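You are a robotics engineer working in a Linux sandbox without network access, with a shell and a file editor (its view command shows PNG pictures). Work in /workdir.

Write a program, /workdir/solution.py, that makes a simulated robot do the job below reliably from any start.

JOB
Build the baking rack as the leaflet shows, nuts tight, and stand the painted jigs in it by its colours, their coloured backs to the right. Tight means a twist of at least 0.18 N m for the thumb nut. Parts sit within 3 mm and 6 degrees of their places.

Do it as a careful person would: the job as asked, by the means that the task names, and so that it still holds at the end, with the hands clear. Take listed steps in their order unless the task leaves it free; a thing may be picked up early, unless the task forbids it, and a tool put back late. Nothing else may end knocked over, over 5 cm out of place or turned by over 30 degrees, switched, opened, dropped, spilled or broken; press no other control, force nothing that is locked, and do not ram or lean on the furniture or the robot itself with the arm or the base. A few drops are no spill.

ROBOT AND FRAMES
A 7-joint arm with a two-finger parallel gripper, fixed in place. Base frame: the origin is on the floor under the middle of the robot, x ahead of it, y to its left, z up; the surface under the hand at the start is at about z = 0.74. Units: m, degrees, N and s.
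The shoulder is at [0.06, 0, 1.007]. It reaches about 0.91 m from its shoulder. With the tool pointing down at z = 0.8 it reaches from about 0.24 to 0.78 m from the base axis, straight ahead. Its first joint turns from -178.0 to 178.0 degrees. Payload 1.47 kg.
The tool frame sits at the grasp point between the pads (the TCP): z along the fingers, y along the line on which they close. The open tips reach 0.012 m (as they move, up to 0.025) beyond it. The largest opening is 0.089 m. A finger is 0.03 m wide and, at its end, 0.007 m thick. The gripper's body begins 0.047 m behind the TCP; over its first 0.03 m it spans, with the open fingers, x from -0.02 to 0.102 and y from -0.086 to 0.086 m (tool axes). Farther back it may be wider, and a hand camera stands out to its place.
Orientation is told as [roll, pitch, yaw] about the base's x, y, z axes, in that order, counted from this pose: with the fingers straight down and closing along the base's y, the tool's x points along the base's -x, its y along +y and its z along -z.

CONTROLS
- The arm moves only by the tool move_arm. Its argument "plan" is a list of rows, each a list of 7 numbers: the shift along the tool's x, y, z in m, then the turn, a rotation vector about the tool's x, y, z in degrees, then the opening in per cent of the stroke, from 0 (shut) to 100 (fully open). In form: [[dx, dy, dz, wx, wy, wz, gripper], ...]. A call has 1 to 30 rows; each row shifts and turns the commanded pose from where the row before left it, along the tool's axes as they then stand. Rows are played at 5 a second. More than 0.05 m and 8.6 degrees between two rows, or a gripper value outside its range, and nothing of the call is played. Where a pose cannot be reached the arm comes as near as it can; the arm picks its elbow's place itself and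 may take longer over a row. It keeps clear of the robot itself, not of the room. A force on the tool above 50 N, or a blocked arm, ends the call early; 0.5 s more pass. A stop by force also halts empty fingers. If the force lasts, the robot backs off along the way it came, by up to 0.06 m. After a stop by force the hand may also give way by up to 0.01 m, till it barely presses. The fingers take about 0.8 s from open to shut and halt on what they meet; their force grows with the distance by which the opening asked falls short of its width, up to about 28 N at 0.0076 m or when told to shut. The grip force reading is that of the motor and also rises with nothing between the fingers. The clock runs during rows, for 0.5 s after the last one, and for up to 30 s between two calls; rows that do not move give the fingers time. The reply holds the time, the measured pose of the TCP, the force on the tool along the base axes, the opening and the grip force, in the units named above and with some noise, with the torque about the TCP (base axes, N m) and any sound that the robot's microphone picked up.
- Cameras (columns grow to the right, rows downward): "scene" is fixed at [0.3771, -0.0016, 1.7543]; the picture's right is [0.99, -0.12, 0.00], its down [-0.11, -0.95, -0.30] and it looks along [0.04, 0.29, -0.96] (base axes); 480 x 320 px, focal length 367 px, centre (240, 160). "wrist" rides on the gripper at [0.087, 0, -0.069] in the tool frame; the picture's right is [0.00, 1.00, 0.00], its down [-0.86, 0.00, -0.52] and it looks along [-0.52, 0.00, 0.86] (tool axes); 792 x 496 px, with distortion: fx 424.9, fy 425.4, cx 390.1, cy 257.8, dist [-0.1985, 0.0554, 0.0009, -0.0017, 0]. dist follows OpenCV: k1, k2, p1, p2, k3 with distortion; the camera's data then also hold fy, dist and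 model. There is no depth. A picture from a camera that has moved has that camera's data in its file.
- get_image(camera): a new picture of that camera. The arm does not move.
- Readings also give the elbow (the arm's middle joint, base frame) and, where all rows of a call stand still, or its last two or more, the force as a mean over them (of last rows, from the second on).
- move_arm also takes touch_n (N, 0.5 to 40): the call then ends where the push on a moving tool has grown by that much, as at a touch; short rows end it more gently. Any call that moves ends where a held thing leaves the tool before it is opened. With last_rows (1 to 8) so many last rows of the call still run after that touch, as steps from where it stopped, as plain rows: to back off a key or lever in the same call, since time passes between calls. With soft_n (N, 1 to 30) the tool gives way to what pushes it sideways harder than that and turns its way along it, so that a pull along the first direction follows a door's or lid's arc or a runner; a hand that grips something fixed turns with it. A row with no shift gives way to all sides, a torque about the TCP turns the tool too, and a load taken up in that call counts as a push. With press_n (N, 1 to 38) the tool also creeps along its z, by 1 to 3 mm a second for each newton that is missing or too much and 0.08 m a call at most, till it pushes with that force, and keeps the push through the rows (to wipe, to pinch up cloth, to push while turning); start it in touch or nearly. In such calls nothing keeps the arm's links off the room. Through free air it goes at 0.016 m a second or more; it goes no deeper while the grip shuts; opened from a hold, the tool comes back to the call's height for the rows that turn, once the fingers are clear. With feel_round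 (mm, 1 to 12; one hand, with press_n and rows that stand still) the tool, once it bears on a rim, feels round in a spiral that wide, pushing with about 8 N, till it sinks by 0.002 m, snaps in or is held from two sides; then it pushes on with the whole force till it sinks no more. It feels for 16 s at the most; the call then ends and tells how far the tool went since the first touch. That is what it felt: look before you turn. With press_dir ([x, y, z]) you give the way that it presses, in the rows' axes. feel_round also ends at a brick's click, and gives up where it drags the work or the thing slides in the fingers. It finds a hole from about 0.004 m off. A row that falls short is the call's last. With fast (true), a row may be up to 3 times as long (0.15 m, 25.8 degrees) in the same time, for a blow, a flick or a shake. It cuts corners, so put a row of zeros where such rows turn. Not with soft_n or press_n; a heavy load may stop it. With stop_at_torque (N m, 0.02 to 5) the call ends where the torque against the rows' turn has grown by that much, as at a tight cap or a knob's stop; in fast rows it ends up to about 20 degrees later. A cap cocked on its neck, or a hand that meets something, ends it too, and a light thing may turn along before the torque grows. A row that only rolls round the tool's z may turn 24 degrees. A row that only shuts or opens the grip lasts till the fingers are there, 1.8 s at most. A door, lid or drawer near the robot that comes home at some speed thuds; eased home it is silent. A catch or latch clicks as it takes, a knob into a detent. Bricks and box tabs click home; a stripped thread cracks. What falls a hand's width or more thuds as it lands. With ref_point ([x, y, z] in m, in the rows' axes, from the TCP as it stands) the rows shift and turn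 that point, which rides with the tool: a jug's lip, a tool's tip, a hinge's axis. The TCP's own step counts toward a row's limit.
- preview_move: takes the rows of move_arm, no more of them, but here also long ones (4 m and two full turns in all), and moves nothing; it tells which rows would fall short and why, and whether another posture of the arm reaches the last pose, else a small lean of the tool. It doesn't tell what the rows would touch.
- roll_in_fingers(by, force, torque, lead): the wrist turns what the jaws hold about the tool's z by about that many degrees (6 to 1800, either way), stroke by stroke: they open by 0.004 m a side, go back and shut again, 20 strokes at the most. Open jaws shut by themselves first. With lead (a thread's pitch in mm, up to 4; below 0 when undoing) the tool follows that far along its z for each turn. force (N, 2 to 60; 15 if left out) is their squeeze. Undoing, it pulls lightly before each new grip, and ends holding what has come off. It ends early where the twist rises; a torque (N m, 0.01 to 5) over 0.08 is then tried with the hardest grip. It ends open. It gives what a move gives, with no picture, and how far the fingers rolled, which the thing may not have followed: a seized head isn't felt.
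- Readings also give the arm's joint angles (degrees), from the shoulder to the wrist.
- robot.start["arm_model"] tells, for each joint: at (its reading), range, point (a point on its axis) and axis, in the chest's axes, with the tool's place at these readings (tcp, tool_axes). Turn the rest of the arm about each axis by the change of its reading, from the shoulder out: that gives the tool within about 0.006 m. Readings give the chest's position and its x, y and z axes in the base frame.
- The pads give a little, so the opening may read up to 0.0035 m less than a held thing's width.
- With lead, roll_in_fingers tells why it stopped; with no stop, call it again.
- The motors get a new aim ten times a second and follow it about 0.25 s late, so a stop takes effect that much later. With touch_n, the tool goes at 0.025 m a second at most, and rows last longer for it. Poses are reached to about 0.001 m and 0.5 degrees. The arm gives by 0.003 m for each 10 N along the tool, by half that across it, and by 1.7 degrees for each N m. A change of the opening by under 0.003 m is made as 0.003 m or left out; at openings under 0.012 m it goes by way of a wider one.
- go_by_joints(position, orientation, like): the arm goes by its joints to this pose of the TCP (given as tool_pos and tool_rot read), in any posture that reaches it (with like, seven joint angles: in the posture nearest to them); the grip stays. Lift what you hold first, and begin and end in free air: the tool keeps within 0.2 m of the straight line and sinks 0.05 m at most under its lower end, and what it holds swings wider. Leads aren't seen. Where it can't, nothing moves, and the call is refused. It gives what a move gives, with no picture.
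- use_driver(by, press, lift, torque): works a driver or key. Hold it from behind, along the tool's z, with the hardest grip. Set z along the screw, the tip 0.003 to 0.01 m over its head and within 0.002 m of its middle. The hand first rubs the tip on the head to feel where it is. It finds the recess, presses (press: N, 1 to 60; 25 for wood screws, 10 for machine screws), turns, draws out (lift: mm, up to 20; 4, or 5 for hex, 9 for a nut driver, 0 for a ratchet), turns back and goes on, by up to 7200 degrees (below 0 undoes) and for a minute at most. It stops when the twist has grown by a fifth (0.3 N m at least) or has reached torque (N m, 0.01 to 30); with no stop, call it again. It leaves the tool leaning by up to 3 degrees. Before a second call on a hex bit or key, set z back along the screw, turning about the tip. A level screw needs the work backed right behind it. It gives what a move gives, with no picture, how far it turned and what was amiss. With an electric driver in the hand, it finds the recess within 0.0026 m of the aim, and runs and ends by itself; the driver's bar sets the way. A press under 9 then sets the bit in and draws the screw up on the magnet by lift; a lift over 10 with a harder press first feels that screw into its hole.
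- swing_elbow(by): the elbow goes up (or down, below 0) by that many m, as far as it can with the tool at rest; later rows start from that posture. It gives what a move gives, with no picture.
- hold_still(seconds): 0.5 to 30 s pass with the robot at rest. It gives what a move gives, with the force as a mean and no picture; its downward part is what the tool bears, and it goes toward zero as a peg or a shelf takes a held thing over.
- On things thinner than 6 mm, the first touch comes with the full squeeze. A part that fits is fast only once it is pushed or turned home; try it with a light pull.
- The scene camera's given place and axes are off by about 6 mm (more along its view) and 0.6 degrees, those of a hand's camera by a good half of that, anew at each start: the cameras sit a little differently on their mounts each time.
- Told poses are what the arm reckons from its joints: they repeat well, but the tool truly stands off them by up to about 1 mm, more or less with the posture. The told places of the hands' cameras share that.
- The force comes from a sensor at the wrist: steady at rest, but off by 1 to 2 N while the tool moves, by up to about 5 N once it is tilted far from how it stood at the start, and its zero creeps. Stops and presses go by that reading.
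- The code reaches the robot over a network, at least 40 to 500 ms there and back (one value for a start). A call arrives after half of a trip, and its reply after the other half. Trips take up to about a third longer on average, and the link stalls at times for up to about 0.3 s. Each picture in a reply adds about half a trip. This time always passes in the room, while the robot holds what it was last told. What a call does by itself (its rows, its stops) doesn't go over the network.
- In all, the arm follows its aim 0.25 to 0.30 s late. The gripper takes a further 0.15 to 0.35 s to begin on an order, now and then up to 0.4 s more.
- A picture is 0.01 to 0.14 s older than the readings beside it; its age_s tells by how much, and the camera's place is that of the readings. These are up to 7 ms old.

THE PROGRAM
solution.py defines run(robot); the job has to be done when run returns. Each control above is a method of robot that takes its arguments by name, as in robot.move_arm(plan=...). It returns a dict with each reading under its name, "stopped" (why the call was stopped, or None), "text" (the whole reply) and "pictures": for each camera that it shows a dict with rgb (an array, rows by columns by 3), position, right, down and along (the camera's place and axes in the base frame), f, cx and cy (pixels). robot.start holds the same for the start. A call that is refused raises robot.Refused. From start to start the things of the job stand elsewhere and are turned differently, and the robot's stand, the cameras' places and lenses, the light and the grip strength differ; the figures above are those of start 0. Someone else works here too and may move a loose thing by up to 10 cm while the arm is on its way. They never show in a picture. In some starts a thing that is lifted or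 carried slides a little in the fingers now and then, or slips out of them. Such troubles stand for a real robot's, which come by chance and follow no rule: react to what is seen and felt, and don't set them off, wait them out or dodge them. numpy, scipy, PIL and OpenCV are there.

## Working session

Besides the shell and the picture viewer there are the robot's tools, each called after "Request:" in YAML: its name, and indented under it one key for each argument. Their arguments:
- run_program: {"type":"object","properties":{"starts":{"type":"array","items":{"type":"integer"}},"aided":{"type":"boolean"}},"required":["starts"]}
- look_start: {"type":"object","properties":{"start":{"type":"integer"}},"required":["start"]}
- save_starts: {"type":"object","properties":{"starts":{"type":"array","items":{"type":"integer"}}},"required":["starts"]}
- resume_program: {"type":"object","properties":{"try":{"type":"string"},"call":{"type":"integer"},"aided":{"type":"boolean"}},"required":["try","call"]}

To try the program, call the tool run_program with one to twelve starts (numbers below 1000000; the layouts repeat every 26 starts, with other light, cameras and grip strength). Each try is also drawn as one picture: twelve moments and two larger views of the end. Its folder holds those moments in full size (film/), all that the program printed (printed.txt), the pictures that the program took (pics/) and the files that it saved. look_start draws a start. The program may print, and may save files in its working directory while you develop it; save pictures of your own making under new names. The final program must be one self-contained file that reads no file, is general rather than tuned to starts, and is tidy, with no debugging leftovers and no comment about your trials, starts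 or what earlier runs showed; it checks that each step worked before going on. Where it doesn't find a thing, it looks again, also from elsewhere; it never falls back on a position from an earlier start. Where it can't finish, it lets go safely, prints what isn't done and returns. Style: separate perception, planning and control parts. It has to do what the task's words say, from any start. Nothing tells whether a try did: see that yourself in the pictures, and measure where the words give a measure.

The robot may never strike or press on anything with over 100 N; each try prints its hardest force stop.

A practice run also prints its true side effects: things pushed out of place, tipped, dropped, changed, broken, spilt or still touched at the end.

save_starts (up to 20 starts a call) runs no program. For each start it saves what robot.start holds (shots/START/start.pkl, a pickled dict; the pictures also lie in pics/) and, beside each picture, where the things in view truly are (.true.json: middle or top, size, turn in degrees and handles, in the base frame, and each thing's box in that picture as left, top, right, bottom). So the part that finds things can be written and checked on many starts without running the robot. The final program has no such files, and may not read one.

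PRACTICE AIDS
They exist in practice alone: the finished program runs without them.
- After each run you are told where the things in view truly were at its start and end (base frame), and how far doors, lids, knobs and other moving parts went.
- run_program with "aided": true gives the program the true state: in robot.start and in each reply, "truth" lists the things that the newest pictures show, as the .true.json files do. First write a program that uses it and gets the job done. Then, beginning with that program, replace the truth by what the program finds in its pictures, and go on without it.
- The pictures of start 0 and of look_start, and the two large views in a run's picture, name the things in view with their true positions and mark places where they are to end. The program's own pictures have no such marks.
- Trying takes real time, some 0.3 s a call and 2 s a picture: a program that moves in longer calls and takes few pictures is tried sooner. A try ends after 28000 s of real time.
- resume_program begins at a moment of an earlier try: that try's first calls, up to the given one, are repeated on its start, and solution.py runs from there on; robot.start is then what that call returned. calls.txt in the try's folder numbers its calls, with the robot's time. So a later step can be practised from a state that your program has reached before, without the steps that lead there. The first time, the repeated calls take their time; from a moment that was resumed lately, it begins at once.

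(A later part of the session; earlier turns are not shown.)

```bash
cd /workdir; cat > tab2.py <<'E'
import json,pickle,numpy as np
# positions in the stand frame
for i in range(26):
    th={}
    for c in ('scene','wrist'):
        for t in json.load(open(f'shots/{i}/pics/000_{c}.true.json'))['things']:
            th[(t['name'],tuple(t['centre']))]=t
    st=[t for t in th.values() if t['name']=='baking stand'][0]
    a=np.radians(st['yaw'] if st['yaw']<90 else st['yaw']-180);R=np.array([[np.cos(a),np.sin(a)],[-np.sin(a),np.cos(a)]])
    s=f'{i}: '
    for t in sorted(th.values(),key=lambda t:t['name'][-5:]):
        p=R@(np.array(t['centre'][:2])-st['centre'][:2])*1000
        n=t['name'].replace(' bait fish jig','').replace(' spacer','').replace('slotted ','')
        if n=='baking stand':continue
        if 'jig' in t['name'] and t['tilt']==7: s+=f"{n[:2]}^ "; continue
        s+=f"{n[:5]}({p[0]:.0f},{p[1]:.0f},{t['centre'][2]*1000-740:.0f},t{t['tilt']}) "
    print(s)
E
python3 tab2.py; cat shots/18/pics/000_scene.true.json | head -c 3000
```

```text
0: bar(9,-209,14,t0) bar(-24,-107,14,t0) bl^ bronz(-238,-180,5,t90) pink(-168,52,5,t90) br^ blue(-142,-206,5,t90) bronz(-165,109,5,t88) gr^ pink(-289,-238,5,t90) gr^ short(-86,98,12,t0) short(321,-143,12,t0) long(268,25,25,t0) long(182,62,37,t0) 
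1: bar(25,-247,14,t0) bar(18,-177,14,t0) bl^ bronz(-224,-222,5,t88) pi^ br^ blue(-141,-274,5,t90) bronz(-302,28,3,t85) green(-29,-122,5,t90) pink(-221,-269,5,t90) gr^ short(289,16,12,t0) short(321,-71,12,t0) long(318,-40,25,t0) long(195,-265,25,t0) 
2: bar(-18,-152,14,t0) bar(-27,-94,14,t0) bl^ br^ pink(-157,68,5,t90) br^ blue(-220,-195,5,t90) bronz(-223,108,5,t90) gr^ pink(-279,-188,5,t90) green(-280,15,5,t90) short(163,78,7,t90) short(159,-6,24,t0) long(258,103,25,t0) long(297,84,25,t0) 
3: bar(-33,-157,14,t0) bar(-68,-196,14,t0) bl^ bronz(-320,-62,5,t90) pink(-187,123,5,t88) br^ blue(-173,-138,5,t90) bronz(-293,80,5,t90) gr^ pink(-282,-176,5,t90) gr^ short(279,-132,12,t0) short(254,-200,12,t0) long(-43,114,25,t0) long(56,101,25,t0) 
4: bar(14,-263,14,t0) bar(26,-131,14,t0) bl^ bronz(-257,-173,5,t85) pink(-189,53,5,t90) br^ blue(-150,-265,5,t90) bronz(-250,103,5,t90) gr^ pink(-251,-214,7,t83) gr^ short(337,-160,12,t0) short(324,-243,12,t0) long(202,-273,25,t0) long(164,-223,25,t0) 
5: bar(37,-207,14,t0) bar(4,-124,14,t0) bl^ bronz(-280,-113,5,t90) pink(-144,50,5,t90) br^ blue(-197,-247,5,t90) bronz(-247,163,5,t90) gr^ pink(-240,-195,5,t90) green(-272,-31,5,t90) short(86,-257,12,t0) short(204,-83,24,t0) long(282,28,25,t0) long(94,-165,25,t0) 
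6: bar(2,-220,14,t0) bar(19,-148,14,t0) bl^ br^ pink(-130,75,14,t93) br^ bl^ bronz(-234,138,5,t90) gr^ pink(-266,-181,5,t90) gr^ short(186,60,12,t0) short(3,-104,12,t0) long(246,-73,37,t0) long(151,-58,25,t0) 
7: bar(-29,-230,14,t0) bar(-30,-159,14,t0) bl^ bronz(-299,-115,5,t90) pi^ br^ blue(-180,-237,5,t90) bronz(-279,88,5,t90) gr^ pink(-262,-190,5,t90) green(-272,-44,5,t90) short(12,87,12,t0) short(288,45,12,t0) long(218,-194,25,t0) long(217,19,37,t0) 
8: bar(13,-167,14,t0) bar(17,-113,14,t0) bl^ br^ pink(-167,62,5,t90) bronz(-276,-51,5,t90) blue(-197,-219,5,t90) bronz(-298,46,5,t90) gr^ pink(-301,-143,5,t90) gr^ short(46,-228,12,t0) short(245,109,12,t0) long(63,94,25,t0) long(310,-8,25,t0) 
9: bar(13,-191,14,t0) bar(-4,-116,14,t0) blue(-195,-13,44,t8) bronz(-273,-123,5,t90) pink(-156,57,5,t90) br^ blue(-193,-268,3,t85) br^ green(-168,-25,31,t80) pink(-226,-188,5,t90) gr^ short(302,-32,7,t90) short(327,23,12,t0) long(282,93,25,t0) long(156,91,25,t0) 
10: bar(-95,-202,14,t0) bar(-26,-138,14,t0) blue(-156,54,6,t82) bronz(-314,-81,5,t90) pink(-118,90,5,t90) bronz(-284,3,5,t90) blue(-162,-17,5,t88) bronz(-249,103,5,t90) gr^ pink(-264,-136,45,t6) green(-302,72,5,t90) short(121,-142,12,t0) short(90,-251,12,t0) long(187,69,25,t0) long(298,-45,25,t0) 
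11: bar(-24,-190,14,t0) bar(-7,-141,14,t0) bl^ bronz(-288,-106,5,t90) pink(-192,60,5,t90) br^ blue(-215,-231,5,t90) bronz(-296,5,5,t90) gr^ pink(-261,-228,5,t90) green(-285,-45,5,t90) short(317,-73,12,t0) short(128,-177,12,t0) long(259,-252,25,t0) long(87,-241,25,t0) 
12: bar(-0,-221,14,t0) bar(-18,-101,14,t0) blue(-150,16,5,t90) br^ pink(-163,94,5,t90) bronz(-292,-53,6,t92) blue(-199,-204,5,t90) bronz(-213,134,6,t92) gr^ pink(-291,-153,5,t90) green(-281,-2,5,t90) short(-54,100,12,t0) short(253,93,7,t90) long(151,98,25,t0) long(59,-151,25,t0) 
13: bar(40,-219,14,t0) bar(3,-160,14,t0) bl^ br^ pink(-157,76,6,t83) br^ blue(-163,-206,5,t90) bronz(-249,249,5,t90) green(-103,-88,7,t95) pink(-269,-223,5,t90) gr^ short(-33,-111,12,t0) short(182,-197,12,t0) long(327,58,25,t0) long(57,-126,25,t0) 
14: bar(7,-151,14,t0) bar(-1,-216,14,t0) bl^ br^ pink(-162,83,5,t90) bronz(-267,-43,5,t90) blue(-151,-128,5,t90) bronz(-243,79,5,t90) gr^ pink(-272,-146,5,t90) green(-286,8,5,t90) short(311,-27,12,t0) short(149,-136,12,t0) long(175,76,25,t0) long(37,86,25,t0) 
15: bar(-25,-215,14,t0) bar(17,-117,14,t0) bl^ bronz(-266,-109,5,t86) pink(-214,79,5,t90) bronz(-255,-80,7,t85) blue(-131,-133,5,t90) br^ gr^ pink(-213,-239,5,t90) green(-270,-13,5,t90) short(124,-246,12,t0) short(261,-213,12,t0) long(197,-249,25,t0) long(160,-187,25,t0) 
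16: bar(-5,-221,14,t0) bar(16,-123,14,t0) blue(-187,-18,35,t90) br^ pink(-162,24,5,t90) br^ blue(-225,-275,3,t85) bronz(-299,-10,5,t90) gr^ pink(-273,-185,5,t90) gr^ short(178,-207,12,t0) short(271,56,12,t0) long(300,-39,25,t0) long(255,-161,37,t0) 
17: bar(60,-211,14,t0) bar(15,-91,14,t0) blue(-163,53,5,t90) bronz(-244,-151,5,t90) pi^ br^ blue(-160,-193,5,t90) br^ gr^ pink(-252,-208,5,t90) gr^ short(-96,-158,12,t0) short(221,98,24,t0) long(77,121,25,t0) long(301,55,25,t0) 
18: thumb(183,-137,19,t0) bar(14,-151,14,t0) bar(-289,-140,14,t0) blue(-153,-48,5,t88) br^ pink(-109,95,5,t90) br^ blue(-138,-143,5,t90) bronz(-258,98,5,t90) gr^ pink(-220,-231,5,t90) gr^ br^ long(158,-193,25,t0) long(144,-100,25,t0) 
19: bar(-26,-263,14,t0) bar(-12,-179,14,t0) bl^ bronz(-256,-122,44,t8) pink(-190,60,5,t90) bronz(-305,-82,5,t90) blue(-170,-164,5,t90) bronz(-264,99,5,t90) green(-146,-57,5,t90) pink(-301,-280,3,t85) gr^ short(276,-14,12,t0) short(157,-55,24,t0) long(161,50,7,t90) long(144,-243,7,t90) 
20: bar(-58,-192,14,t0) bar(-20,-101,14,t0) bl^ br^ pink(-201,94,5,t90) bronz(-249,-35,35,t90) bl^ bronz(-247,194,5,t90) gr^ pink(-297,-159,5,t90) green(-284,-11,5,t90) short(205,-242,12,t0) short(307,-1,12,t0) long(20,96,25,t0) long(245,64,25,t0) 
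21: bar(1,-185,14,t0) bar(-57,-243,14,t0) bl^ bronz(-291,-78,5,t90) pink(-189,64,5,t88) br^ blue(-206,-226,5,t90) bronz(-277,99,5,t90) gr^ pink(-273,-163,5,t90) green(-288,-14,5,t90) short(309,-114,12,t0) short(153,62,12,t0) long(-18,90,25,t0) long(238,81,25,t0) 
22: bar(46,-239,14,t0) bar(-21,-103,14,t0) blue(-150,-22,5,t88) bronz(-267,-93,35,t90) pink(-211,28,35,t90) bronz(-282,-89,5,t90) blue(-135,-186,5,t90) bronz(-256,96,5,t90) gr^ pink(-255,-225,5,t90) green(-266,-2,35,t90) short(326,44,12,t0) short(201,35,24,t0) long(246,-68,37,t0) long(70,-178,25,t0) 
23: bar(-21,-181,14,t0) bar(4,-124,14,t0) bl^ bronz(-292,-107,5,t90) pink(-152,93,5,t90) bronz(-294,-41,5,t90) bl^ bronz(-311,85,3,t85) gr^ pink(-207,-190,5,t90) gr^ short(136,-91,12,t0) short(205,-18,24,t0) long(141,-13,11,t82) long(173,48,37,t0) 
24: bar(-2,-216,14,t0) bar(-7,-136,14,t0) bl^ br^ pink(-202,69,5,t90) br^ blue(-187,-190,5,t90) bronz(-307,98,5,t90) gr^ pink(-262,-213,5,t90) green(-311,7,5,t90) short(-120,-88,12,t0) short(151,-236,12,t0) long(-83,87,25,t0) long(284,-121,25,t0) 
25: bar(24,-202,14,t0) bar(36,-147,14,t0) bl^ bronz(-281,-218,5,t90) pi^ br^ blue(-103,-292,5,t90) bronz(-279,-46,5,t90) gr^ pink(-205,-294,5,t90) gr^ short(86,-235,12,t0) short(50,-105,12,t0) long(255,-172,25,t0) long(292,-170,25,t0) 
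{"time_s": 0.0, "things": [{"name": "baking stand", "centre": [0.52, -0.115, 0.779], "size": [0.25, 0.125, 0.078], "yaw": -90.0, "tilt": 0, "foot_top_z": [0.74, 0.818], "box": [245, 108, 326, 180]}, {"name": "slotted bar", "centre": [0.369, -0.129, 0.754], "size": [0.236, 0.018, 0.028], "yaw": -87.0, "tilt": 0, "foot_top_z": [0.74, 0.768], "box": [261, 179, 296, 204]}, {"name": "slotted bar", "centre": [0.38, 0.174, 0.754], "size": [0.236, 0.018, 0.028], "yaw": -173.0, "tilt": 0, "foot_top_z": [0.74, 0.768], "box": [161, 97, 201, 163]}, {"name": "long spacer", "centre": [0.327, -0.273, 0.765], "size": [0.015, 0.015, 0.05], "yaw": 79.0, "tilt": 0, "foot_top_z": [0.74, 0.79], "box": [291, 216, 298, 223]}, {"name": "long spacer", "centre": [0.42, -0.259, 0.765], "size": [0.015, 0.015, 0.05], "yaw": 64.0, "tilt": 0, "foot_top_z": [0.74, 0.79], "box": [302, 187, 310, 195]}, {"name": "blue bait fish jig", "centre": [0.472, 0.038, 0.745], "size": [0.031, 0.012, 0.079], "yaw": 78.0, "tilt": 88, "foot_top_z": [0.734, 0.755], "box": [224, 121, 242, 137]}, {"name": "bronze bait fish jig", "centre": [0.414, 0.125, 0.784], "size": [0.031, 0.012, 0.079], "yaw": -90.0, "tilt": 7, "foot_top_z": [0.743, 0.826], "box": [194, 120, 205, 131]}, {"name": "pink bait fish jig", "centre": [0.615, -0.006, 0.745], "size": [0.031, 0.012, 0.079], "yaw": -9.0, "tilt": 90, "foot_top_z": [0.735, 0.755]}, {"name": "bronze bait fish jig", "centre": [0.46, 0.125, 0.784], "size": [0.031, 0.012, 0.079], "yaw": -90.0, "tilt": 7, "foot_top_z": [0.743, 0.826]}, {"name": "blue bait fish jig", "centre": [0.377, 0.023, 0.745], "size": [0.031, 0.012, 0.079], "yaw": -108.0, "tilt": 90, "foot_top_z": [0.735, 0.755]}, {"name": "bronze bait fish jig", "centre": [0.618, 0.143, 0.745], "size": [0.031, 0.012, 0.079], "yaw":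 100.0, "tilt": 90, "foot_top_z": [0.735, 0.755]}, {"name": "green bait fish jig", "centre": [0.46, 0.081, 0.784], "size": [0.031, 0.012, 0.079], "yaw": -90.0, "tilt": 7, "foot_top_z": [0.743, 0.826]}, {"name": "pink bait fish jig", "centre": [0.289, 0.105, 0.745], "size": [0.031, 0.012, 0.079], "yaw": 105.0, "tilt": 90, "foot_top_z": [0.735, 0.755], "box": [176, 153, 191, 177]}, {"name": "green bait fish jig", "centre": [0.506, 0.125, 0.784], "size": [0.031, 0.012, 0.079], "yaw": -90.0, "tilt": 7, "foot_top_z": [0.743, 0.826], "box": [211, 96, 218, 104]}, {"name": "bronze bait fish jig", "centre": [0.414, 0.081, 0.784], "size": [0.031, 0.012, 0.079], "yaw": -90.0, "tilt": 7, "foot_top_z": [0.743, 0.826], "box": [206, 127, 217, 139]}, {"name": "thumb nut", "centre": [0.383, -0.298, 0.759], "size": [0.026, 0.026, 0.015], "yaw": -88.0, "tilt": 0, "foot_top_z": [0.752, 0.767], "box": [306, 204, 315, 213]}]}
```

View /workdir/v/m3.png

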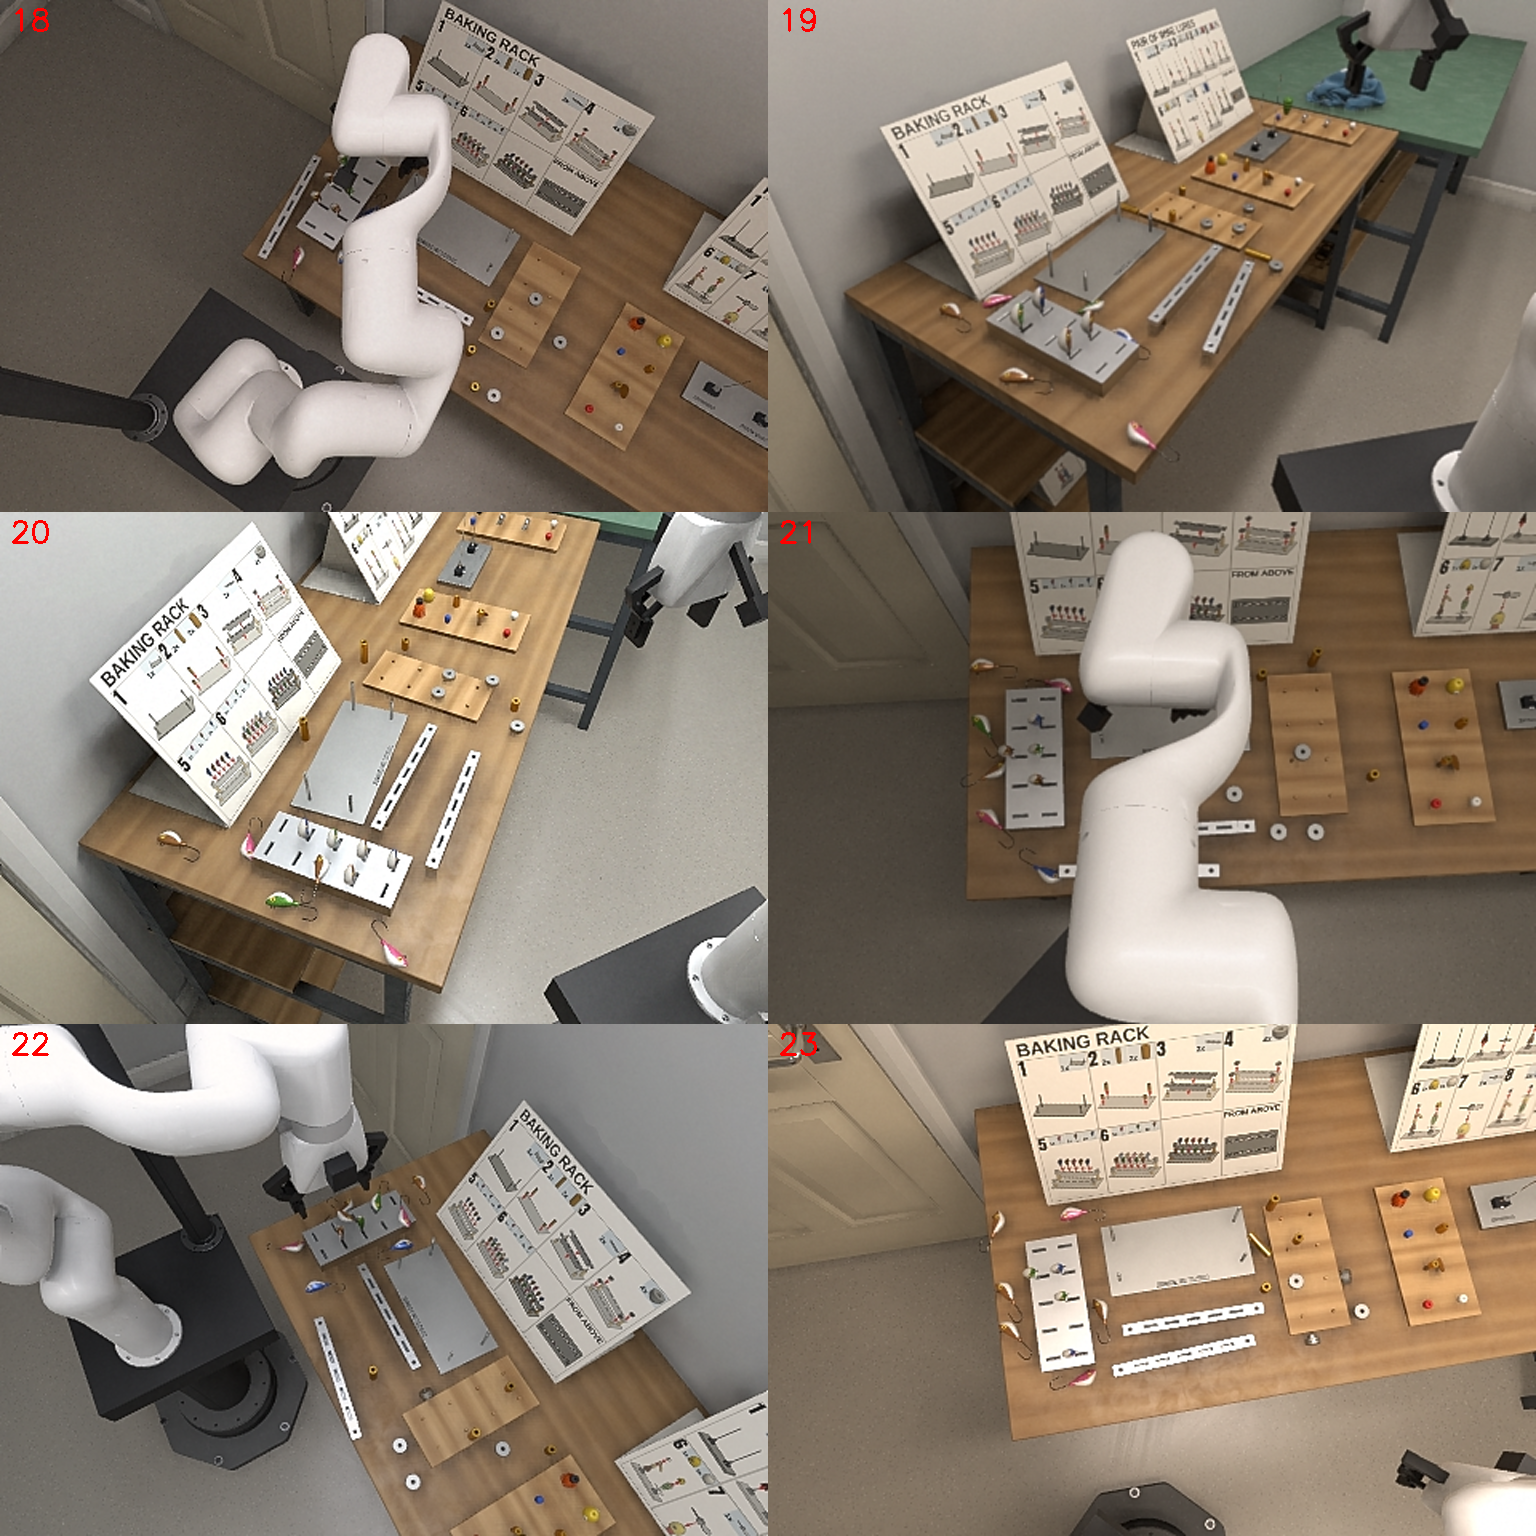

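```bash
cd /workdir; cat > base.py <<'E'
import numpy as np, cv2, time, pickle
from scipy.spatial.transform import Rotation as Rot
R0=np.diag([-1.,1.,-1.])
def rpy2R(r): return Rot.from_euler('xyz',r,degrees=True).as_matrix()@R0
def R2rpy(R): return Rot.from_matrix(R@R0).as_euler('xyz',degrees=True)
def rz(a): return Rot.from_euler('z',a,degrees=True).as_matrix()
def ry(a): return Rot.from_euler('y',a,degrees=True).as_matrix()
def rx(a): return Rot.from_euler('x',a,degrees=True).as_matrix()
class Arm:
    def __init__(s,robot):
        s.r=robot; s.grip=100; s.take(robot.start)
    def take(s,d):
        s.d=d; s.p=np.array(d['tool_pos']); s.R=rpy2R(d['tool_rot']); return d
    def rows(s,p0,R0_,p,R,step=0.049,ang=8.5):
        rv=Rot.from_matrix(R0_.T@R).as_rotvec()
        n=max(1,int(np.ceil(max(np.linalg.norm(p-p0)/step,np.degrees(np.linalg.norm(rv))/ang))))
        out=[];Rc=R0_
        for i in range(n):
            out.append([*(Rc.T@(p-p0)/n),*np.degrees(rv/n),s.grip]); Rc=Rc@Rot.from_rotvec(rv/n).as_matrix()
        return [[float(x) for x in r] for r in out]
    def go(s,p,R=None,step=0.049,**k):
        R=s.R if R is None else R
        rows=s.rows(s.p,s.R,np.array(p,float),R,step)
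        for i in range(0,len(rows),30):
            t=time.time(); d=s.take(s.r.move_arm(plan=rows[i:i+30],**k))
        return d
CAM_T=np.array([0.087,0,-0.069])
def look_pose(target,dist,yaw,elev):
    """tool pose so the camera looks at target from dist, heading yaw, looking down by elev"""
    R=rz(yaw)@ry(elev-59)@R0
    along=R@np.array([-0.515,0,0.857])
    return np.array(target)-along*dist-R@CAM_T,R
E
cat > solution.py <<'E'
import sys,os,time
sys.path.insert(0,'/workdir')
from base import *
def run(robot):
    print(os.getcwd(), os.listdir('.'), dir(robot))
    a=Arm(robot)
    st=[t for t in robot.start['truth'] if t['name']=='baking stand'][0]
    c=np.array(st['centre']);c[2]=0.74; yaw=st['yaw']%180-90
    u=rz(yaw)@[0,-1,0]; v=rz(yaw)@[1,0,0]; z=np.array([0,0,1.])
    def shot(tg,dist,yw,el):
        p,R=look_pose(tg,dist,yw,el)
        t=time.time(); d=a.go(p,R); t1=time.time()
        print('want',p.round(4),R2rpy(R).round(1),'real',round(t1-t,2),list(d['pictures'].keys())); print(d['text'])
    shot(c+0.2*v+0.12*z,0.33,yaw,45)
    shot(c+0.17*v+0.07*z-0.12*u,0.2,yaw,45)
    shot(c+0.17*v+0.07*z+0.08*u,0.2,yaw,45)
    shot(c+0.23*v+0.18*z+0.08*u,0.2,yaw,45)
    shot(c+0.23*v+0.18*z-0.12*u,0.2,yaw,45)
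    shot(c,0.26,yaw,65)
    t=time.time();d=robot.get_image(camera='wrist');print(time.time()-t,d['text'],d.keys())
    print(robot.preview_move(plan=[[0.3,0,0,0,0,0,100],[-1,0,0,0,0,0,100]]))
E
```

```text
(no output)
```

Request:
run_program:
  starts: [0]
  aided: true

```text
start 0: the program ran to its end; ended at 14 s after 8 calls; force stops 0; side effects: none; picture: runs/003_start0/film.png
truly, at the start (base frame, m): baking stand middle [0.522, 0.269, 0.779], turned -45.0 degrees; slotted bar middle [0.381, 0.115, 0.754], turned -54.0 degrees; short spacer middle [0.53, 0.399, 0.752], turned -160.0 degrees; short spacer middle [0.648, -0.059, 0.752], turned -6.0 degrees; slotted bar middle [0.429, 0.21, 0.754], turned -40.0 degrees; long spacer middle [0.729, 0.097, 0.765], turned -166.0 degrees; long spacer middle [0.695, 0.184, 0.777], turned -134.0 degrees; blue bait fish jig middle [0.372, 0.415, 0.784], turned -45.0 degrees; bronze bait fish jig middle [0.226, 0.31, 0.745], turned 32.0 degrees; pink bait fish jig middle [0.44, 0.424, 0.745], turned 166.0 degrees; bronze bait fish jig middle [0.308, 0.413, 0.784], turned -45.0 degrees; blue bait fish jig middle [0.276, 0.224, 0.745], turned 2.0 degrees; bronze bait fish jig middle [0.482, 0.463, 0.745], turned 38.0 degrees; green bait fish jig middle [0.339, 0.382, 0.784], turned -45.0 degrees; pink bait fish jig middle [0.149, 0.305, 0.745], turned -65.0 degrees; green bait fish jig middle [0.34, 0.446, 0.784], turned -45.0 degrees
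truly, at the end (base frame, m): baking stand middle [0.522, 0.269, 0.779], turned -45.0 degrees; slotted bar middle [0.381, 0.115, 0.754], turned -54.0 degrees; short spacer middle [0.53, 0.399, 0.752], turned -160.0 degrees; short spacer middle [0.648, -0.059, 0.752], turned -6.0 degrees; slotted bar middle [0.429, 0.21, 0.754], turned -40.0 degrees; long spacer middle [0.729, 0.097, 0.765], turned -166.0 degrees; long spacer middle [0.695, 0.184, 0.777], turned -134.0 degrees; blue bait fish jig middle [0.372, 0.415, 0.784], turned -45.0 degrees; bronze bait fish jig middle [0.226, 0.31, 0.745], turned 32.0 degrees; pink bait fish jig middle [0.44, 0.424, 0.745], turned 166.0 degrees; bronze bait fish jig middle [0.308, 0.413, 0.784], turned -45.0 degrees; blue bait fish jig middle [0.276, 0.224, 0.745], turned 2.0 degrees; bronze bait fish jig middle [0.482, 0.463, 0.745], turned 38.0 degrees; green bait fish jig middle [0.339, 0.382, 0.784], turned -45.0 degrees; pink bait fish jig middle [0.149, 0.305, 0.745], turned -65.0 degrees; green bait fish jig middle [0.34, 0.446, 0.784], turned -45.0 degrees
is at the shoulder); short by 0.57 m and 0.0 degrees; no clear posture reaches the last pose from here)', 'truth': [{'name': 'baking stand', 'centre': [0.522, 0.269, 0.779], 'size': [0.25, 0.125, 0.078], 'yaw': -45.0, 'tilt': 0, 'foot_top_z': [0.74, 0.818]}, {'name': 'slotted bar', 'centre': [0.381, 0.115, 0.754], 'size': [0.236, 0.018, 0.028], 'yaw': -54.0, 'tilt': 0, 'foot_top_z': [0.74, 0.768]}, {'name': 'short spacer', 'centre': [0.53, 0.399, 0.752], 'size': [0.015, 0.015, 0.024], 'yaw': -160.0, 'tilt': 0, 'foot_top_z': [0.74, 0.764]}, {'name': 'short spacer', 'centre': [0.648, -0.059, 0.752], 'size': [0.015, 0.015, 0.024], 'yaw': -6.0, 'tilt': 0, 'foot_top_z': [0.74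, 0.764]}, {'name': 'slotted bar', 'centre': [0.429, 0.21, 0.754], 'size': [0.236, 0.018, 0.028], 'yaw': -40.0, 'tilt': 0, 'foot_top_z': [0.74, 0.768]}, {'name': 'long spacer', 'centre': [0.729, 0.097, 0.765], 'size': [0.015, 0.015, 0.05], 'yaw': -166.0, 'tilt': 0, 'foot_top_z': [0.74, 0.79]}, {'name': 'long spacer', 'centre': [0.695, 0.184, 0.777], 'size': [0.015, 0.015, 0.05], 'yaw': -134.0, 'tilt': 0, 'foot_top_z': [0.752, 0.802]}, {'name': 'blue bait fish jig', 'centre': [0.372, 0.415, 0.784], 'size': [0.031, 0.012, 0.079], 'yaw': -45.0, 'tilt': 7, 'foot_top_z': [0.743, 0.826]}, {'name': 'bronze bait fish jig', 'centre': [0.226, 0.31, 0.745], 'size': [0.031, 0.012, 0.079], 'yaw': 32.0, 'tilt': 90, 'foot_top_z': [0.735, 0.755]}, {'name': 'pink bait fish jig', 'centre': [0.44, 0.424, 0.745], 'size': [0.031, 0.012, 0.079], 'yaw': 166.0, 'tilt': 90, 'foot_top_z': [0.735, 0.755]}, {'name': 'bronze bait fish jig', 'centre': [0.308, 0.413, 0.784], 'size': [0.031, 0.012, 0.079], 'yaw': -45.0, 'tilt': 7, 'foot_top_z': [0.743, 0.826]}, {'name': 'blue bait fish jig', 'centre': [0.276, 0.224, 0.745], 'size': [0.031, 0.012, 0.079], 'yaw': 2.0, 'tilt': 90, 'foot_top_z': [0.735, 0.755]}, {'name': 'bronze bait fish jig', 'centre': [0.482, 0.463, 0.745], 'size': [0.031, 0.012, 0.079], 'yaw': 38.0, 'tilt': 88, 'foot_top_z': [0.734, 0.755]}, {'name': 'green bait fish jig', 'centre': [0.339, 0.382, 0.784], 'size': [0.031, 0.012, 0.079], 'yaw': -45.0, 'tilt': 7, 'foot_top_z': [0.743, 0.826]}, {'name': 'pink bait fish jig', 'centre': [0.149, 0.305, 0.745], 'size': [0.031, 0.012, 0.079], 'yaw': -65.0, 'tilt': 90, 'foot_top_z': [0.735, 0.755]}, {'name': 'green bait fish jig', 'centre': [0.34, 0.446, 0.784], 'size': [0.031, 0.012, 0.079], 'yaw': -45.0, 'tilt': 7, 'foot_top_z': [0.743, 0.826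]}], 'pictures': {}}
```

```bash
cd /workdir; ls -R runs/003_start0 | head -60; cut -c1-400 runs/003_start0/printed.txt; cat runs/003_start0/calls.txt | cut -c1-200
```

```text
runs/003_start0:
calls.txt
film
film.png
pics
printed.txt
solution.py

runs/003_start0/film:
00_0s.png
01_0s.png
02_6s.png
03_6s.png
04_6s.png
05_6s.png
06_12s.png
07_12s.png
08_12s.png
09_12s.png
10_14s.png
11_14s.png

runs/003_start0/pics:
000_scene.json
000_scene.png
000_wrist.json
000_wrist.png
009_wrist.json
009_wrist.png
/workdir/runs/003_start0 ['.link', 'solution.py', 'printed.txt', 'pics'] ['Refused', '__class__', '__delattr__', '__dict__', '__dir__', '__doc__', '__eq__', '__firstlineno__', '__format__', '__ge__', '__getattr__', '__getattribute__', '__getstate__', '__gt__', '__hash__', '__init__', '__init_subclass__', '__le__', '__lt__', '__module__', '__ne__', '__new__', '__reduce__', '__reduce_ex__', '__repr_
want [0.5699 0.3169 1.0474] [  0. -14.  45.] real 2.96 []
t: 4.5
tool_pos: [0.5691, 0.3169, 1.0481]
tool_rot: [-0.1, -14.0, 45.0]
contact_force: [-0.2, -0.4, -0.1]
wrist_torque: [0.05, -0.04, 0.0]
width: 0.0887
grasp_force: 0.0
joint angles: [151.8, -54.1, -83.2, 87.6, -58.8, 83.7, -161.1]
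elbow: [0.2909, -0.0641, 1.1841]
joints allow a turn about the tool's z of: [360.0, -10.0]
chest position: [0.0002, 0.0, 1.007]
chest axes: [[1.0, 0.0, 0.0], [0.0, 1.0, 0.0], [0.0, 0.0, 1.0]]
want [0.5289 0.4456 0.9055] [  0. -14.  45.] real 1.04 []
t: 6.3
tool_pos: [0.5298, 0.445, 0.9053]
tool_rot: [0.1, -13.9, 44.8]
contact_force: [-0.1, -0.9, -0.1]
wrist_torque: [0.1, -0.05, 0.03]
width: 0.0887
grasp_force: 0.1
joint angles: [171.2, -61.8, -99.0, 89.4, -69.0, 70.6, -146.6]
elbow: [0.3268, 0.0108, 1.138]
joints allow a turn about the tool's z of: [320.0, -30.0]
chest position: [0.0002, -0.0001, 1.007]
chest axes: [[1.0, 0.0001, -0.0001], [-0.0001, 1.0, 0.0001], [0.0001, -0.0001, 1.0]]
want [0.6703 0.3041 0.9055] [  0. -14.  45.] real 2.13 []
t: 8.9
tool_pos: [0.6696, 0.3056, 0.9057]
tool_rot: [0.2, -14.0, 45.1]
contact_force: [-0.5, -0.4, -0.2]
wrist_torque: [0.06, -0.08, -0.01]
width: 0.0887
grasp_force: 0.1
joint angles: [160.6, -66.6, -99.5, 77.6, -67.5, 72.6, -169.3]
elbow: [0.334, -0.0419, 1.1159]
joints allow a turn about the tool's z of: [360.0, 0.0]
chest position: [0.0002, 0.0, 1.007]
chest axes: [[1.0, 0.0, 0.0], [0.0, 1.0, 0.0], [0.0, 0.0, 1.0]]
want [0.7127 0.3466 1.0155] [  0. -14.  45.] real 1.35 []
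t: 10.6
tool_pos: [0.6992, 0.3336, 0.9814]
tool_rot: [0.0, -14.4, 45.1]
contact_force: [-0.4, -0.5, -0.5]
wrist_torque: [0.08, -0.08, 0.0]
width: 0.0887
grasp_force: 0.1
joint angles: [175.3, -70.3, -88.9, 52.7, -75.9, 88.3, -175.4]
elbow: [0.339, 0.0301, 1.107]
out of reach, approached as far as the arm can: row 3 (row 3: joint 1, 7 at its end (1 is at the shoulder); short by 0.039 m and 0.0 degrees)
joints allow a turn about the tool's z of: [350.0, 0.0]
chest position: [0.0002, 0.0, 1.007]
chest axes: [[1.0, 0.0, 0.0], [0.0, 1.0, 0.0], [0.0, 0.0, 1.0]]
want [0.5713 0.488  1.0155] [  0. -14.  45.] real 0.93 []
t: 11.6
tool_pos: [0.6867, 0.3471, 0.9846]
tool_rot: [-0.1, -14.5, 44.8]
contact_force: [-0.5, -0.1, -0.5]
wrist_torque: [0.04, -0.09, -0.02]
width: 0.0887
grasp_force: 0.0
joint angles: [175.1, -67.0, -93.7, 55.5, -70.7, 85.5, -173.1]
elbow: [0.335, 0.0291, 1.1178]
out of reach, approached as far as the arm can: row 1 (row 1: joint 1, 7 at its end (1 is at the shoulder); short by 0.022 m and 0.0 degrees)
joints allow a turn about the tool's z of: [340.0, 0.0]
chest position: [0.0002, 0.0, 1.007]
chest axes: [[1.0, 0.0, 0.0], [0.0, 1.0, 0.0], [0.0, 0.0, 1.0]]
want [0.5004 0.2474 0.8979] [ 0.  6. 45.] real 1.86 []
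t: 13.4
tool_pos: [0.5007, 0.2463, 0.8985]
tool_rot: [-0.2, 5.7, 45.1]
contact_force: [0.0, -0.1, 0.0]
wrist_torque: [0.02, 0.01, -0.01]
width: 0.0887
grasp_force: 0.1
joint angles: [145.6, -63.1, -87.5, 104.1, -61.2, 91.2, -155.9]
elbow: [0.3042, -0.1039, 1.141]
joints allow a turn about the tool's z of: [360.0, -20.0]
chest position: [0.0002, 0.0, 1.007]
chest axes: [[1.0, 0.0, 0.0], [0.0, 1.0, 0.0], [0.0, 0.0, 1.0]]
2.0540695190429688 taken dict_keys(['stopped', 'text', 'taken', 'truth', 'pictures'])
{'stopped': None, 'text': 'would fall short: row 2 (row 2: joint 1 at its end (1 is at the shoulder); short by 0.57 m and 0.0 degrees; no clear posture reaches the last pose from here)', 'would fall short': 'row 2 (row 2: joint 1 at its end (1 is at the shoulder); short by 0.57 m and 0.0 degrees; no clear posture reaches the last pose from here)', 'truth': [{'name': 'baking stand', 'centre': [0.52
1 4.5 s move_arm
2 6.3 s move_arm
3 8.9 s move_arm
4 10.6 s move_arm
5 11.6 s move_arm
6 13.4 s move_arm
7 13.7 s get_image
8 14.1 s preview_move
```

```bash
cd /workdir; cat >> base.py <<'E'
class Kin:
    def __init__(s,start):
        m=start['arm_model']; s.at=np.array(m['at']); s.rng=np.array(m['range'])
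        o=np.array(start['chest position'])
        s.pt=np.array(m['point'])+o; s.ax=np.array(m['axis']); s.ax/=np.linalg.norm(s.ax,axis=1)[:,None]
        s.tcp=np.array(m['tcp'])+o; s.R=np.array(m['tool_axes']).T
    def fk(s,q):
        R=np.eye(3);t=np.zeros(3);P=[];A=[]
        for i in range(7):
            P.append(R@s.pt[i]+t);A.append(R@s.ax[i])
            Ri=cv2.Rodrigues(s.ax[i]*np.radians(q[i]-s.at[i]))[0]
            t=t+R@(s.pt[i]-Ri@s.pt[i]);R=R@Ri
        return R@s.tcp+t,R@s.R,np.array(P),np.array(A)
    def ik(s,p,R,q0,qref=None,it=80):
        q=np.array(q0,float)
        for k in range(it):
            pp,RR,P,A=s.fk(q)
            e=np.r_[p-pp,0.3*cv2.Rodrigues(R@RR.T)[0].ravel()]
            J=np.vstack([np.cross(A,pp-P).T,0.3*A.T])
            Ji=J.T@np.linalg.inv(J@J.T+1e-4*np.eye(6))
            dq=Ji@e
            if qref is not None and k<it-15: dq+=(np.eye(7)-Ji@J)@np.radians(qref-q)*np.array([0,0,1,0,.3,0,0])*0.3 if False else (np.eye(7)-Ji@J)@(np.radians(qref-q)*np.array([0,0,1,0,.3,0,0])*0.3)
            dq*=min(1,0.3/max(1e-9,np.abs(dq).max()))
            q=np.clip(q+np.degrees(dq),s.rng[:,0]+2,s.rng[:,1]-2)
        return q,np.linalg.norm(e)
E
cat > t.py <<'E'
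from base import *
d=pickle.load(open('shots/0/start.pkl','rb'));k=Kin(d)
for q in ([145.6, -63.1, -87.5, 104.1, -61.2, 91.2, -155.9],[0,0,0,0,0,0,0],[0,0,0,90,0,90,0]):
    p,R,P,A=k.fk(q);print(p.round(4),R2rpy(R).round(1));print(P.round(4));print(A.round(3))
for i in range(0,26,3):
    d=pickle.load(open(f'shots/{i}/start.pkl','rb'));print(d['joint angles'],d['elbow'])
E
python3 t.py
```

```text
[0.5011 0.2463 0.899 ] [-0.3  5.7 45.1]
[[ 0.0602  0.      1.007 ]
 [ 0.0602  0.      1.007 ]
 [ 0.2758 -0.1476  1.1396]
 [ 0.3046 -0.1038  1.1416]
 [ 0.4909  0.1938  1.1515]
 [ 0.4909  0.1938  1.1515]
 [ 0.5111  0.2573  1.0479]]
[[ 0.     0.     1.   ]
 [-0.565 -0.825  0.   ]
 [ 0.736 -0.504  0.452]
 [-0.398  0.219  0.891]
 [ 0.352  0.933 -0.073]
 [-0.934  0.356  0.036]
 [-0.067 -0.074 -0.995]]
[-4.0700e-02  1.0000e-04  1.8893e+00] [180.  -0.   0.]
[[ 6.0200e-02  0.0000e+00  1.0070e+00]
 [ 6.0200e-02  0.0000e+00  1.0070e+00]
 [ 6.0200e-02 -0.0000e+00  1.3000e+00]
 [ 1.1270e-01 -0.0000e+00  1.3000e+00]
 [ 3.5200e-02  0.0000e+00  1.6426e+00]
 [ 3.5200e-02  0.0000e+00  1.6426e+00]
 [-4.0800e-02  1.0000e-04  1.7396e+00]]
[[ 0.  0.  1.]
 [ 0.  1.  0.]
 [-0. -0.  1.]
 [ 0.  1. -0.]
 [-0.  0.  1.]
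 [-0.  1. -0.]
 [-0.  0.  1.]]
[0.5312 0.     1.1308] [   0.    0. -180.]
[[ 0.0602  0.      1.007 ]
 [ 0.0602  0.      1.007 ]
 [ 0.0602 -0.      1.3   ]
 [ 0.1127 -0.      1.3   ]
 [ 0.4552 -0.      1.3775]
 [ 0.4552 -0.      1.3775]
 [ 0.5312  0.      1.2805]]
[[ 0.  0.  1.]
 [ 0.  1.  0.]
 [-0. -0.  1.]
 [ 0.  1. -0.]
 [ 1. -0.  0.]
 [-0.  1. -0.]
 [ 0. -0. -1.]]
[66.2, -25.8, 3.0, 123.0, 1.4, 82.7, -111.1] [0.025, -0.072, 1.2941]
[73.4, -49.4, -45.9, 128.2, -33.1, 90.7, -141.0] [0.0389, -0.201, 1.225]
[44.3, 0.1, 3.6, 99.8, 0.1, 80.2, -132.2] [0.0956, 0.039, 1.3]
[73.5, -49.6, -45.9, 127.6, -33.0, 91.3, -141.2] [0.0391, -0.202, 1.225]
[63.3, 3.1, 0.3, 94.9, 0.0, 82.1, -116.2] [0.0899, 0.0612, 1.2971]
[83.5, -45.4, -45.4, 117.8, -30.7, 96.6, -135.9] [0.0761, -0.186, 1.239]
[84.1, -41.0, -59.9, 116.3, -34.6, 87.7, -146.9] [0.087, -0.1759, 1.245]
[35.5, 2.2, 4.5, 109.4, -0.2, 68.5, -139.9] [0.1088, 0.0398, 1.2981]
[36.4, -4.7, 0.2, 101.6, 0.0, 83.1, -143.4] [0.083, 0.0171, 1.3031]
```

View /workdir/runs/003_start0/pics/009_wrist.png

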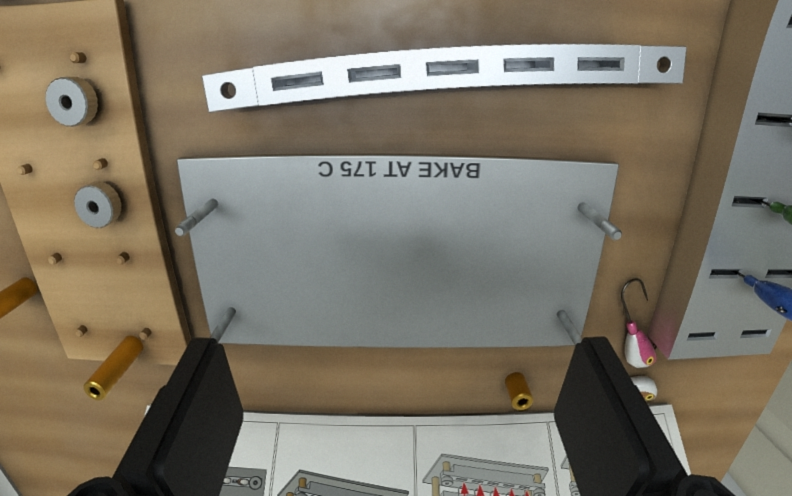

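```bash
cd /workdir; cat >> base.py <<'E'
def best_ik(k,p,R,qnow):
    best=None
    az=np.degrees(np.arctan2(p[1],p[0]-0.06)); yaw=R2rpy(R)[2]
    for j3 in (0,-25,25,-50,50):
        for j7 in (-120,0,120):
            q,e=k.ik(p,R,[az-j3*0.5,20,j3,100,0,60,j7],np.array([0,0,j3,0,0,0,0.]))
            if e>5e-4: continue
            m=np.minimum(q-k.rng[:,0],k.rng[:,1]-q)
            c=abs(q[2])*0.02+abs(q[4])*0.01+np.sum(np.maximum(0,20-m)**2)*0.01+np.abs(q-qnow).sum()*0.002
            if best is None or c<best[0]: best=(c,q)
    return None if best is None else best[1]
E
cat > solution.py <<'E'
import sys,os,time
sys.path.insert(0,'/workdir')
from base import *
def run(robot):
    a=Arm(robot);k=Kin(robot.start)
    st=[t for t in robot.start['truth'] if t['name']=='baking stand'][0]
    c=np.array(st['centre']);c[2]=0.74; yaw=st['yaw']%180-90
    u=rz(yaw)@[0,-1,0]; v=rz(yaw)@[1,0,0]; z=np.array([0,0,1.])
    log=[]
    def shot(tg,dist,yw,el):
        p,R=look_pose(tg,dist,yw,el)
        q=best_ik(k,p,R,np.array(a.d['joint angles']))
        if q is None: print('no ik');return
        try: d=a.take(robot.go_by_joints(position=p.tolist(),orientation=R2rpy(R).tolist(),like=q.tolist()))
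        except robot.Refused as e: print('refused',e);return
        print('want',p.round(4),R2rpy(R).round(1),q.round(0),d['t'],d['tool_pos'],d['tool_rot'],d['joint angles'],d['stopped'])
        im=robot.get_image(camera='wrist')['pictures']['wrist']
        log.append((d,im))
    shot(c+0.2*v+0.12*z,0.33,yaw,45)
    shot(c+0.17*v+0.06*z-0.14*u,0.17,yaw,45)
    shot(c+0.17*v+0.06*z+0.08*u,0.17,yaw,45)
    shot(c+0.24*v+0.18*z+0.08*u,0.2,yaw,45)
    shot(c+0.24*v+0.18*z-0.14*u,0.2,yaw,45)
    shot(c+0.17*v+0.06*z-0.03*u,0.17,yaw,45)
    shot(c-0.1*v+0.02*z,0.22,yaw,40)
    shot(c-0.22*u-0.03*v+0.04*z,0.2,yaw,40)
    shot(c-0.142*u-0.206*v,0.15,yaw+90,70)
    shot(c+0.21*u-0.08*v+0.02*z,0.18,yaw+20,40)
    shot(c+0.11*u+0.03*z,0.18,yaw-40,45)
    pickle.dump(log,open('log.pkl','wb'))
E
```

```text
(no output)
```

Request:
run_program:
  starts: [0]
  aided: true

```text
start 0: the program ran to its end; ended at 49 s after 20 calls; force stops 0; side effects: none; picture: runs/004_start0/film.png
truly, at the start (base frame, m): baking stand middle [0.522, 0.269, 0.779], turned -45.0 degrees; slotted bar middle [0.381, 0.115, 0.754], turned -54.0 degrees; short spacer middle [0.53, 0.399, 0.752], turned -160.0 degrees; short spacer middle [0.648, -0.059, 0.752], turned -6.0 degrees; slotted bar middle [0.429, 0.21, 0.754], turned -40.0 degrees; long spacer middle [0.729, 0.097, 0.765], turned -166.0 degrees; long spacer middle [0.695, 0.184, 0.777], turned -134.0 degrees; blue bait fish jig middle [0.372, 0.415, 0.784], turned -45.0 degrees; bronze bait fish jig middle [0.226, 0.31, 0.745], turned 32.0 degrees; pink bait fish jig middle [0.44, 0.424, 0.745], turned 166.0 degrees; bronze bait fish jig middle [0.308, 0.413, 0.784], turned -45.0 degrees; blue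 bait fish jig middle [0.276, 0.224, 0.745], turned 2.0 degrees; bronze bait fish jig middle [0.482, 0.463, 0.745], turned 38.0 degrees; green bait fish jig middle [0.339, 0.382, 0.784], turned -45.0 degrees; pink bait fish jig middle [0.149, 0.305, 0.745], turned -65.0 degrees; green bait fish jig middle [0.34, 0.446, 0.784], turned -45.0 degrees
truly, at the end (base frame, m): baking stand middle [0.522, 0.269, 0.779], turned -45.0 degrees; slotted bar middle [0.381, 0.115, 0.754], turned -54.0 degrees; short spacer middle [0.53, 0.399, 0.752], turned -160.0 degrees; short spacer middle [0.648, -0.059, 0.752], turned -6.0 degrees; slotted bar middle [0.429, 0.21, 0.754], turned -40.0 degrees; long spacer middle [0.729, 0.097, 0.765], turned -166.0 degrees; long spacer middle [0.695, 0.184, 0.777], turned -134.0 degrees; blue bait fish jig middle [0.372, 0.415, 0.784], turned -45.0 degrees; bronze bait fish jig middle [0.226, 0.31, 0.745], turned 32.0 degrees; pink bait fish jig middle [0.44, 0.424, 0.745], turned 166.0 degrees; bronze bait fish jig middle [0.308, 0.413, 0.784], turned -45.0 degrees; bronze bait fish jig middle [0.482, 0.463, 0.745], turned 38.0 degrees; green bait fish jig middle [0.339, 0.382, 0.784], turned -45.0 degrees; pink bait fish jig middle [0.149, 0.305, 0.745], turned -65.0 degrees; green bait fish jig middle [0.34, 0.446, 0.784], turned -45.0 degrees; bronze bait fish jig middle [0.306, 0.35, 0.784], turned -45.0 degrees
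want [0.5699 0.3169 1.0474] [  0. -14.  45.] [ 52.  14. -24.  91.  11.  62. 160.] 6.5 [0.57, 0.3164, 1.0472] [0.0, -13.8, 45.0] [51.8, 14.4, -24.5, 91.1, 11.0, 62.9, 159.8] None
want [0.5297 0.4747 0.8743] [  0. -14.  45.] [ 76.  41. -40.  88.  34.  48. 161.] 8.9 [0.5296, 0.4753, 0.8737] [0.3, -13.8, 45.0] [76.8, 41.9, -41.6, 87.8, 35.8, 48.9, 159.8] None
want [0.6853 0.3191 0.8743] [  0. -14.  45.] [ 25.  41.   1.  77.   5.  48. 158.] 11.7 [0.6861, 0.3188, 0.8744] [0.0, -13.9, 45.0] [25.1, 41.7, 1.0, 76.6, 5.1, 48.7, 157.9] None
no ik
want [0.5642 0.5092 1.0155] [  0. -14.  45.] [ 65.  48. -42.  52.  32.  75. 168.] 15.7 [0.5648, 0.5083, 1.0155] [0.1, -14.0, 44.7] [65.5, 48.0, -43.3, 51.8, 33.7, 75.6, 167.8] None
want [0.6075 0.3969 0.8743] [  0. -14.  45.] [ 51.  37. -20.  86.  20.  45. 159.] 18.9 [0.6071, 0.3975, 0.8742] [0.2, -13.9, 44.9] [50.9, 37.4, -20.1, 86.3, 20.2, 45.7, 158.6] None
want [0.4062 0.1532 0.8645] [  0. -19.  45.] [ 26. -17.  -4. 160.  17.  21. 142.] 22.1 [0.4061, 0.1534, 0.8648] [-0.1, -19.2, 45.1] [25.1, -17.3, -2.4, 159.7, 18.3, 20.7, 141.5] None
want [0.311  0.3691 0.8716] [  0. -19.  45.] [  55.   -6.    1.  147.  -11.   20. -160.] 29.9 [0.3109, 0.3693, 0.8719] [0.1, -18.9, 44.9] [59.5, -5.5, -3.5, 147.3, -11.2, 19.9, -159.0] None
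want [0.2611 0.2385 0.7966] [  0.  11. 135.] [ 53.  -8.   2. 159. -20.  33. 116.] 37.0 [0.2609, 0.2389, 0.7969] [0.2, 11.2, 135.2] [49.2, -8.3, 5.6, 158.6, -18.8, 33.2, 115.7] None
want [0.5999 0.0339 0.8388] [  0. -19.  65.] [ -5.  19.   4. 118.  27.  38.  93.] 40.7 [0.5992, 0.0351, 0.8381] [0.0, -18.9, 65.3] [-3.6, 18.9, 2.6, 117.9, 26.9, 38.6, 93.0] None
want [0.5737 0.1889 0.8513] [  0. -14.   5.] [  22.   15.   -1.  122.   -7.   29. -158.] 48.3 [0.5743, 0.1889, 0.8513] [0.1, -14.1, 4.9] [22.0, 15.5, -1.1, 122.4, -7.4, 28.7, -157.8] None
```

```bash
cd /workdir; ls runs/004_start0/pics; python3 -c "
import pickle,cv2,numpy as np
L=pickle.load(open('runs/004_start0/log.pkl','rb'))
ims=[im['rgb'][::-1,::-1,::-1] for d,im in L]
cv2.imwrite('v/a.png',np.vstack([np.hstack([ims[0],ims[3]]),np.hstack([ims[1],ims[2]])]))
cv2.imwrite('v/b.png',np.vstack([np.hstack([ims[5],ims[6]]),np.hstack([ims[7],ims[8]]),np.hstack([ims[9],ims[4]])]))
"
```

```text
000_scene.json
000_scene.png
000_wrist.json
000_wrist.png
003_wrist.json
003_wrist.png
005_wrist.json
005_wrist.png
008_wrist.json
008_wrist.png
010_wrist.json
010_wrist.png
013_wrist.json
013_wrist.png
015_wrist.json
015_wrist.png
018_wrist.json
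018_wrist.png
021_wrist.json
021_wrist.png
023_wrist.json
023_wrist.png
026_wrist.json
026_wrist.png
```

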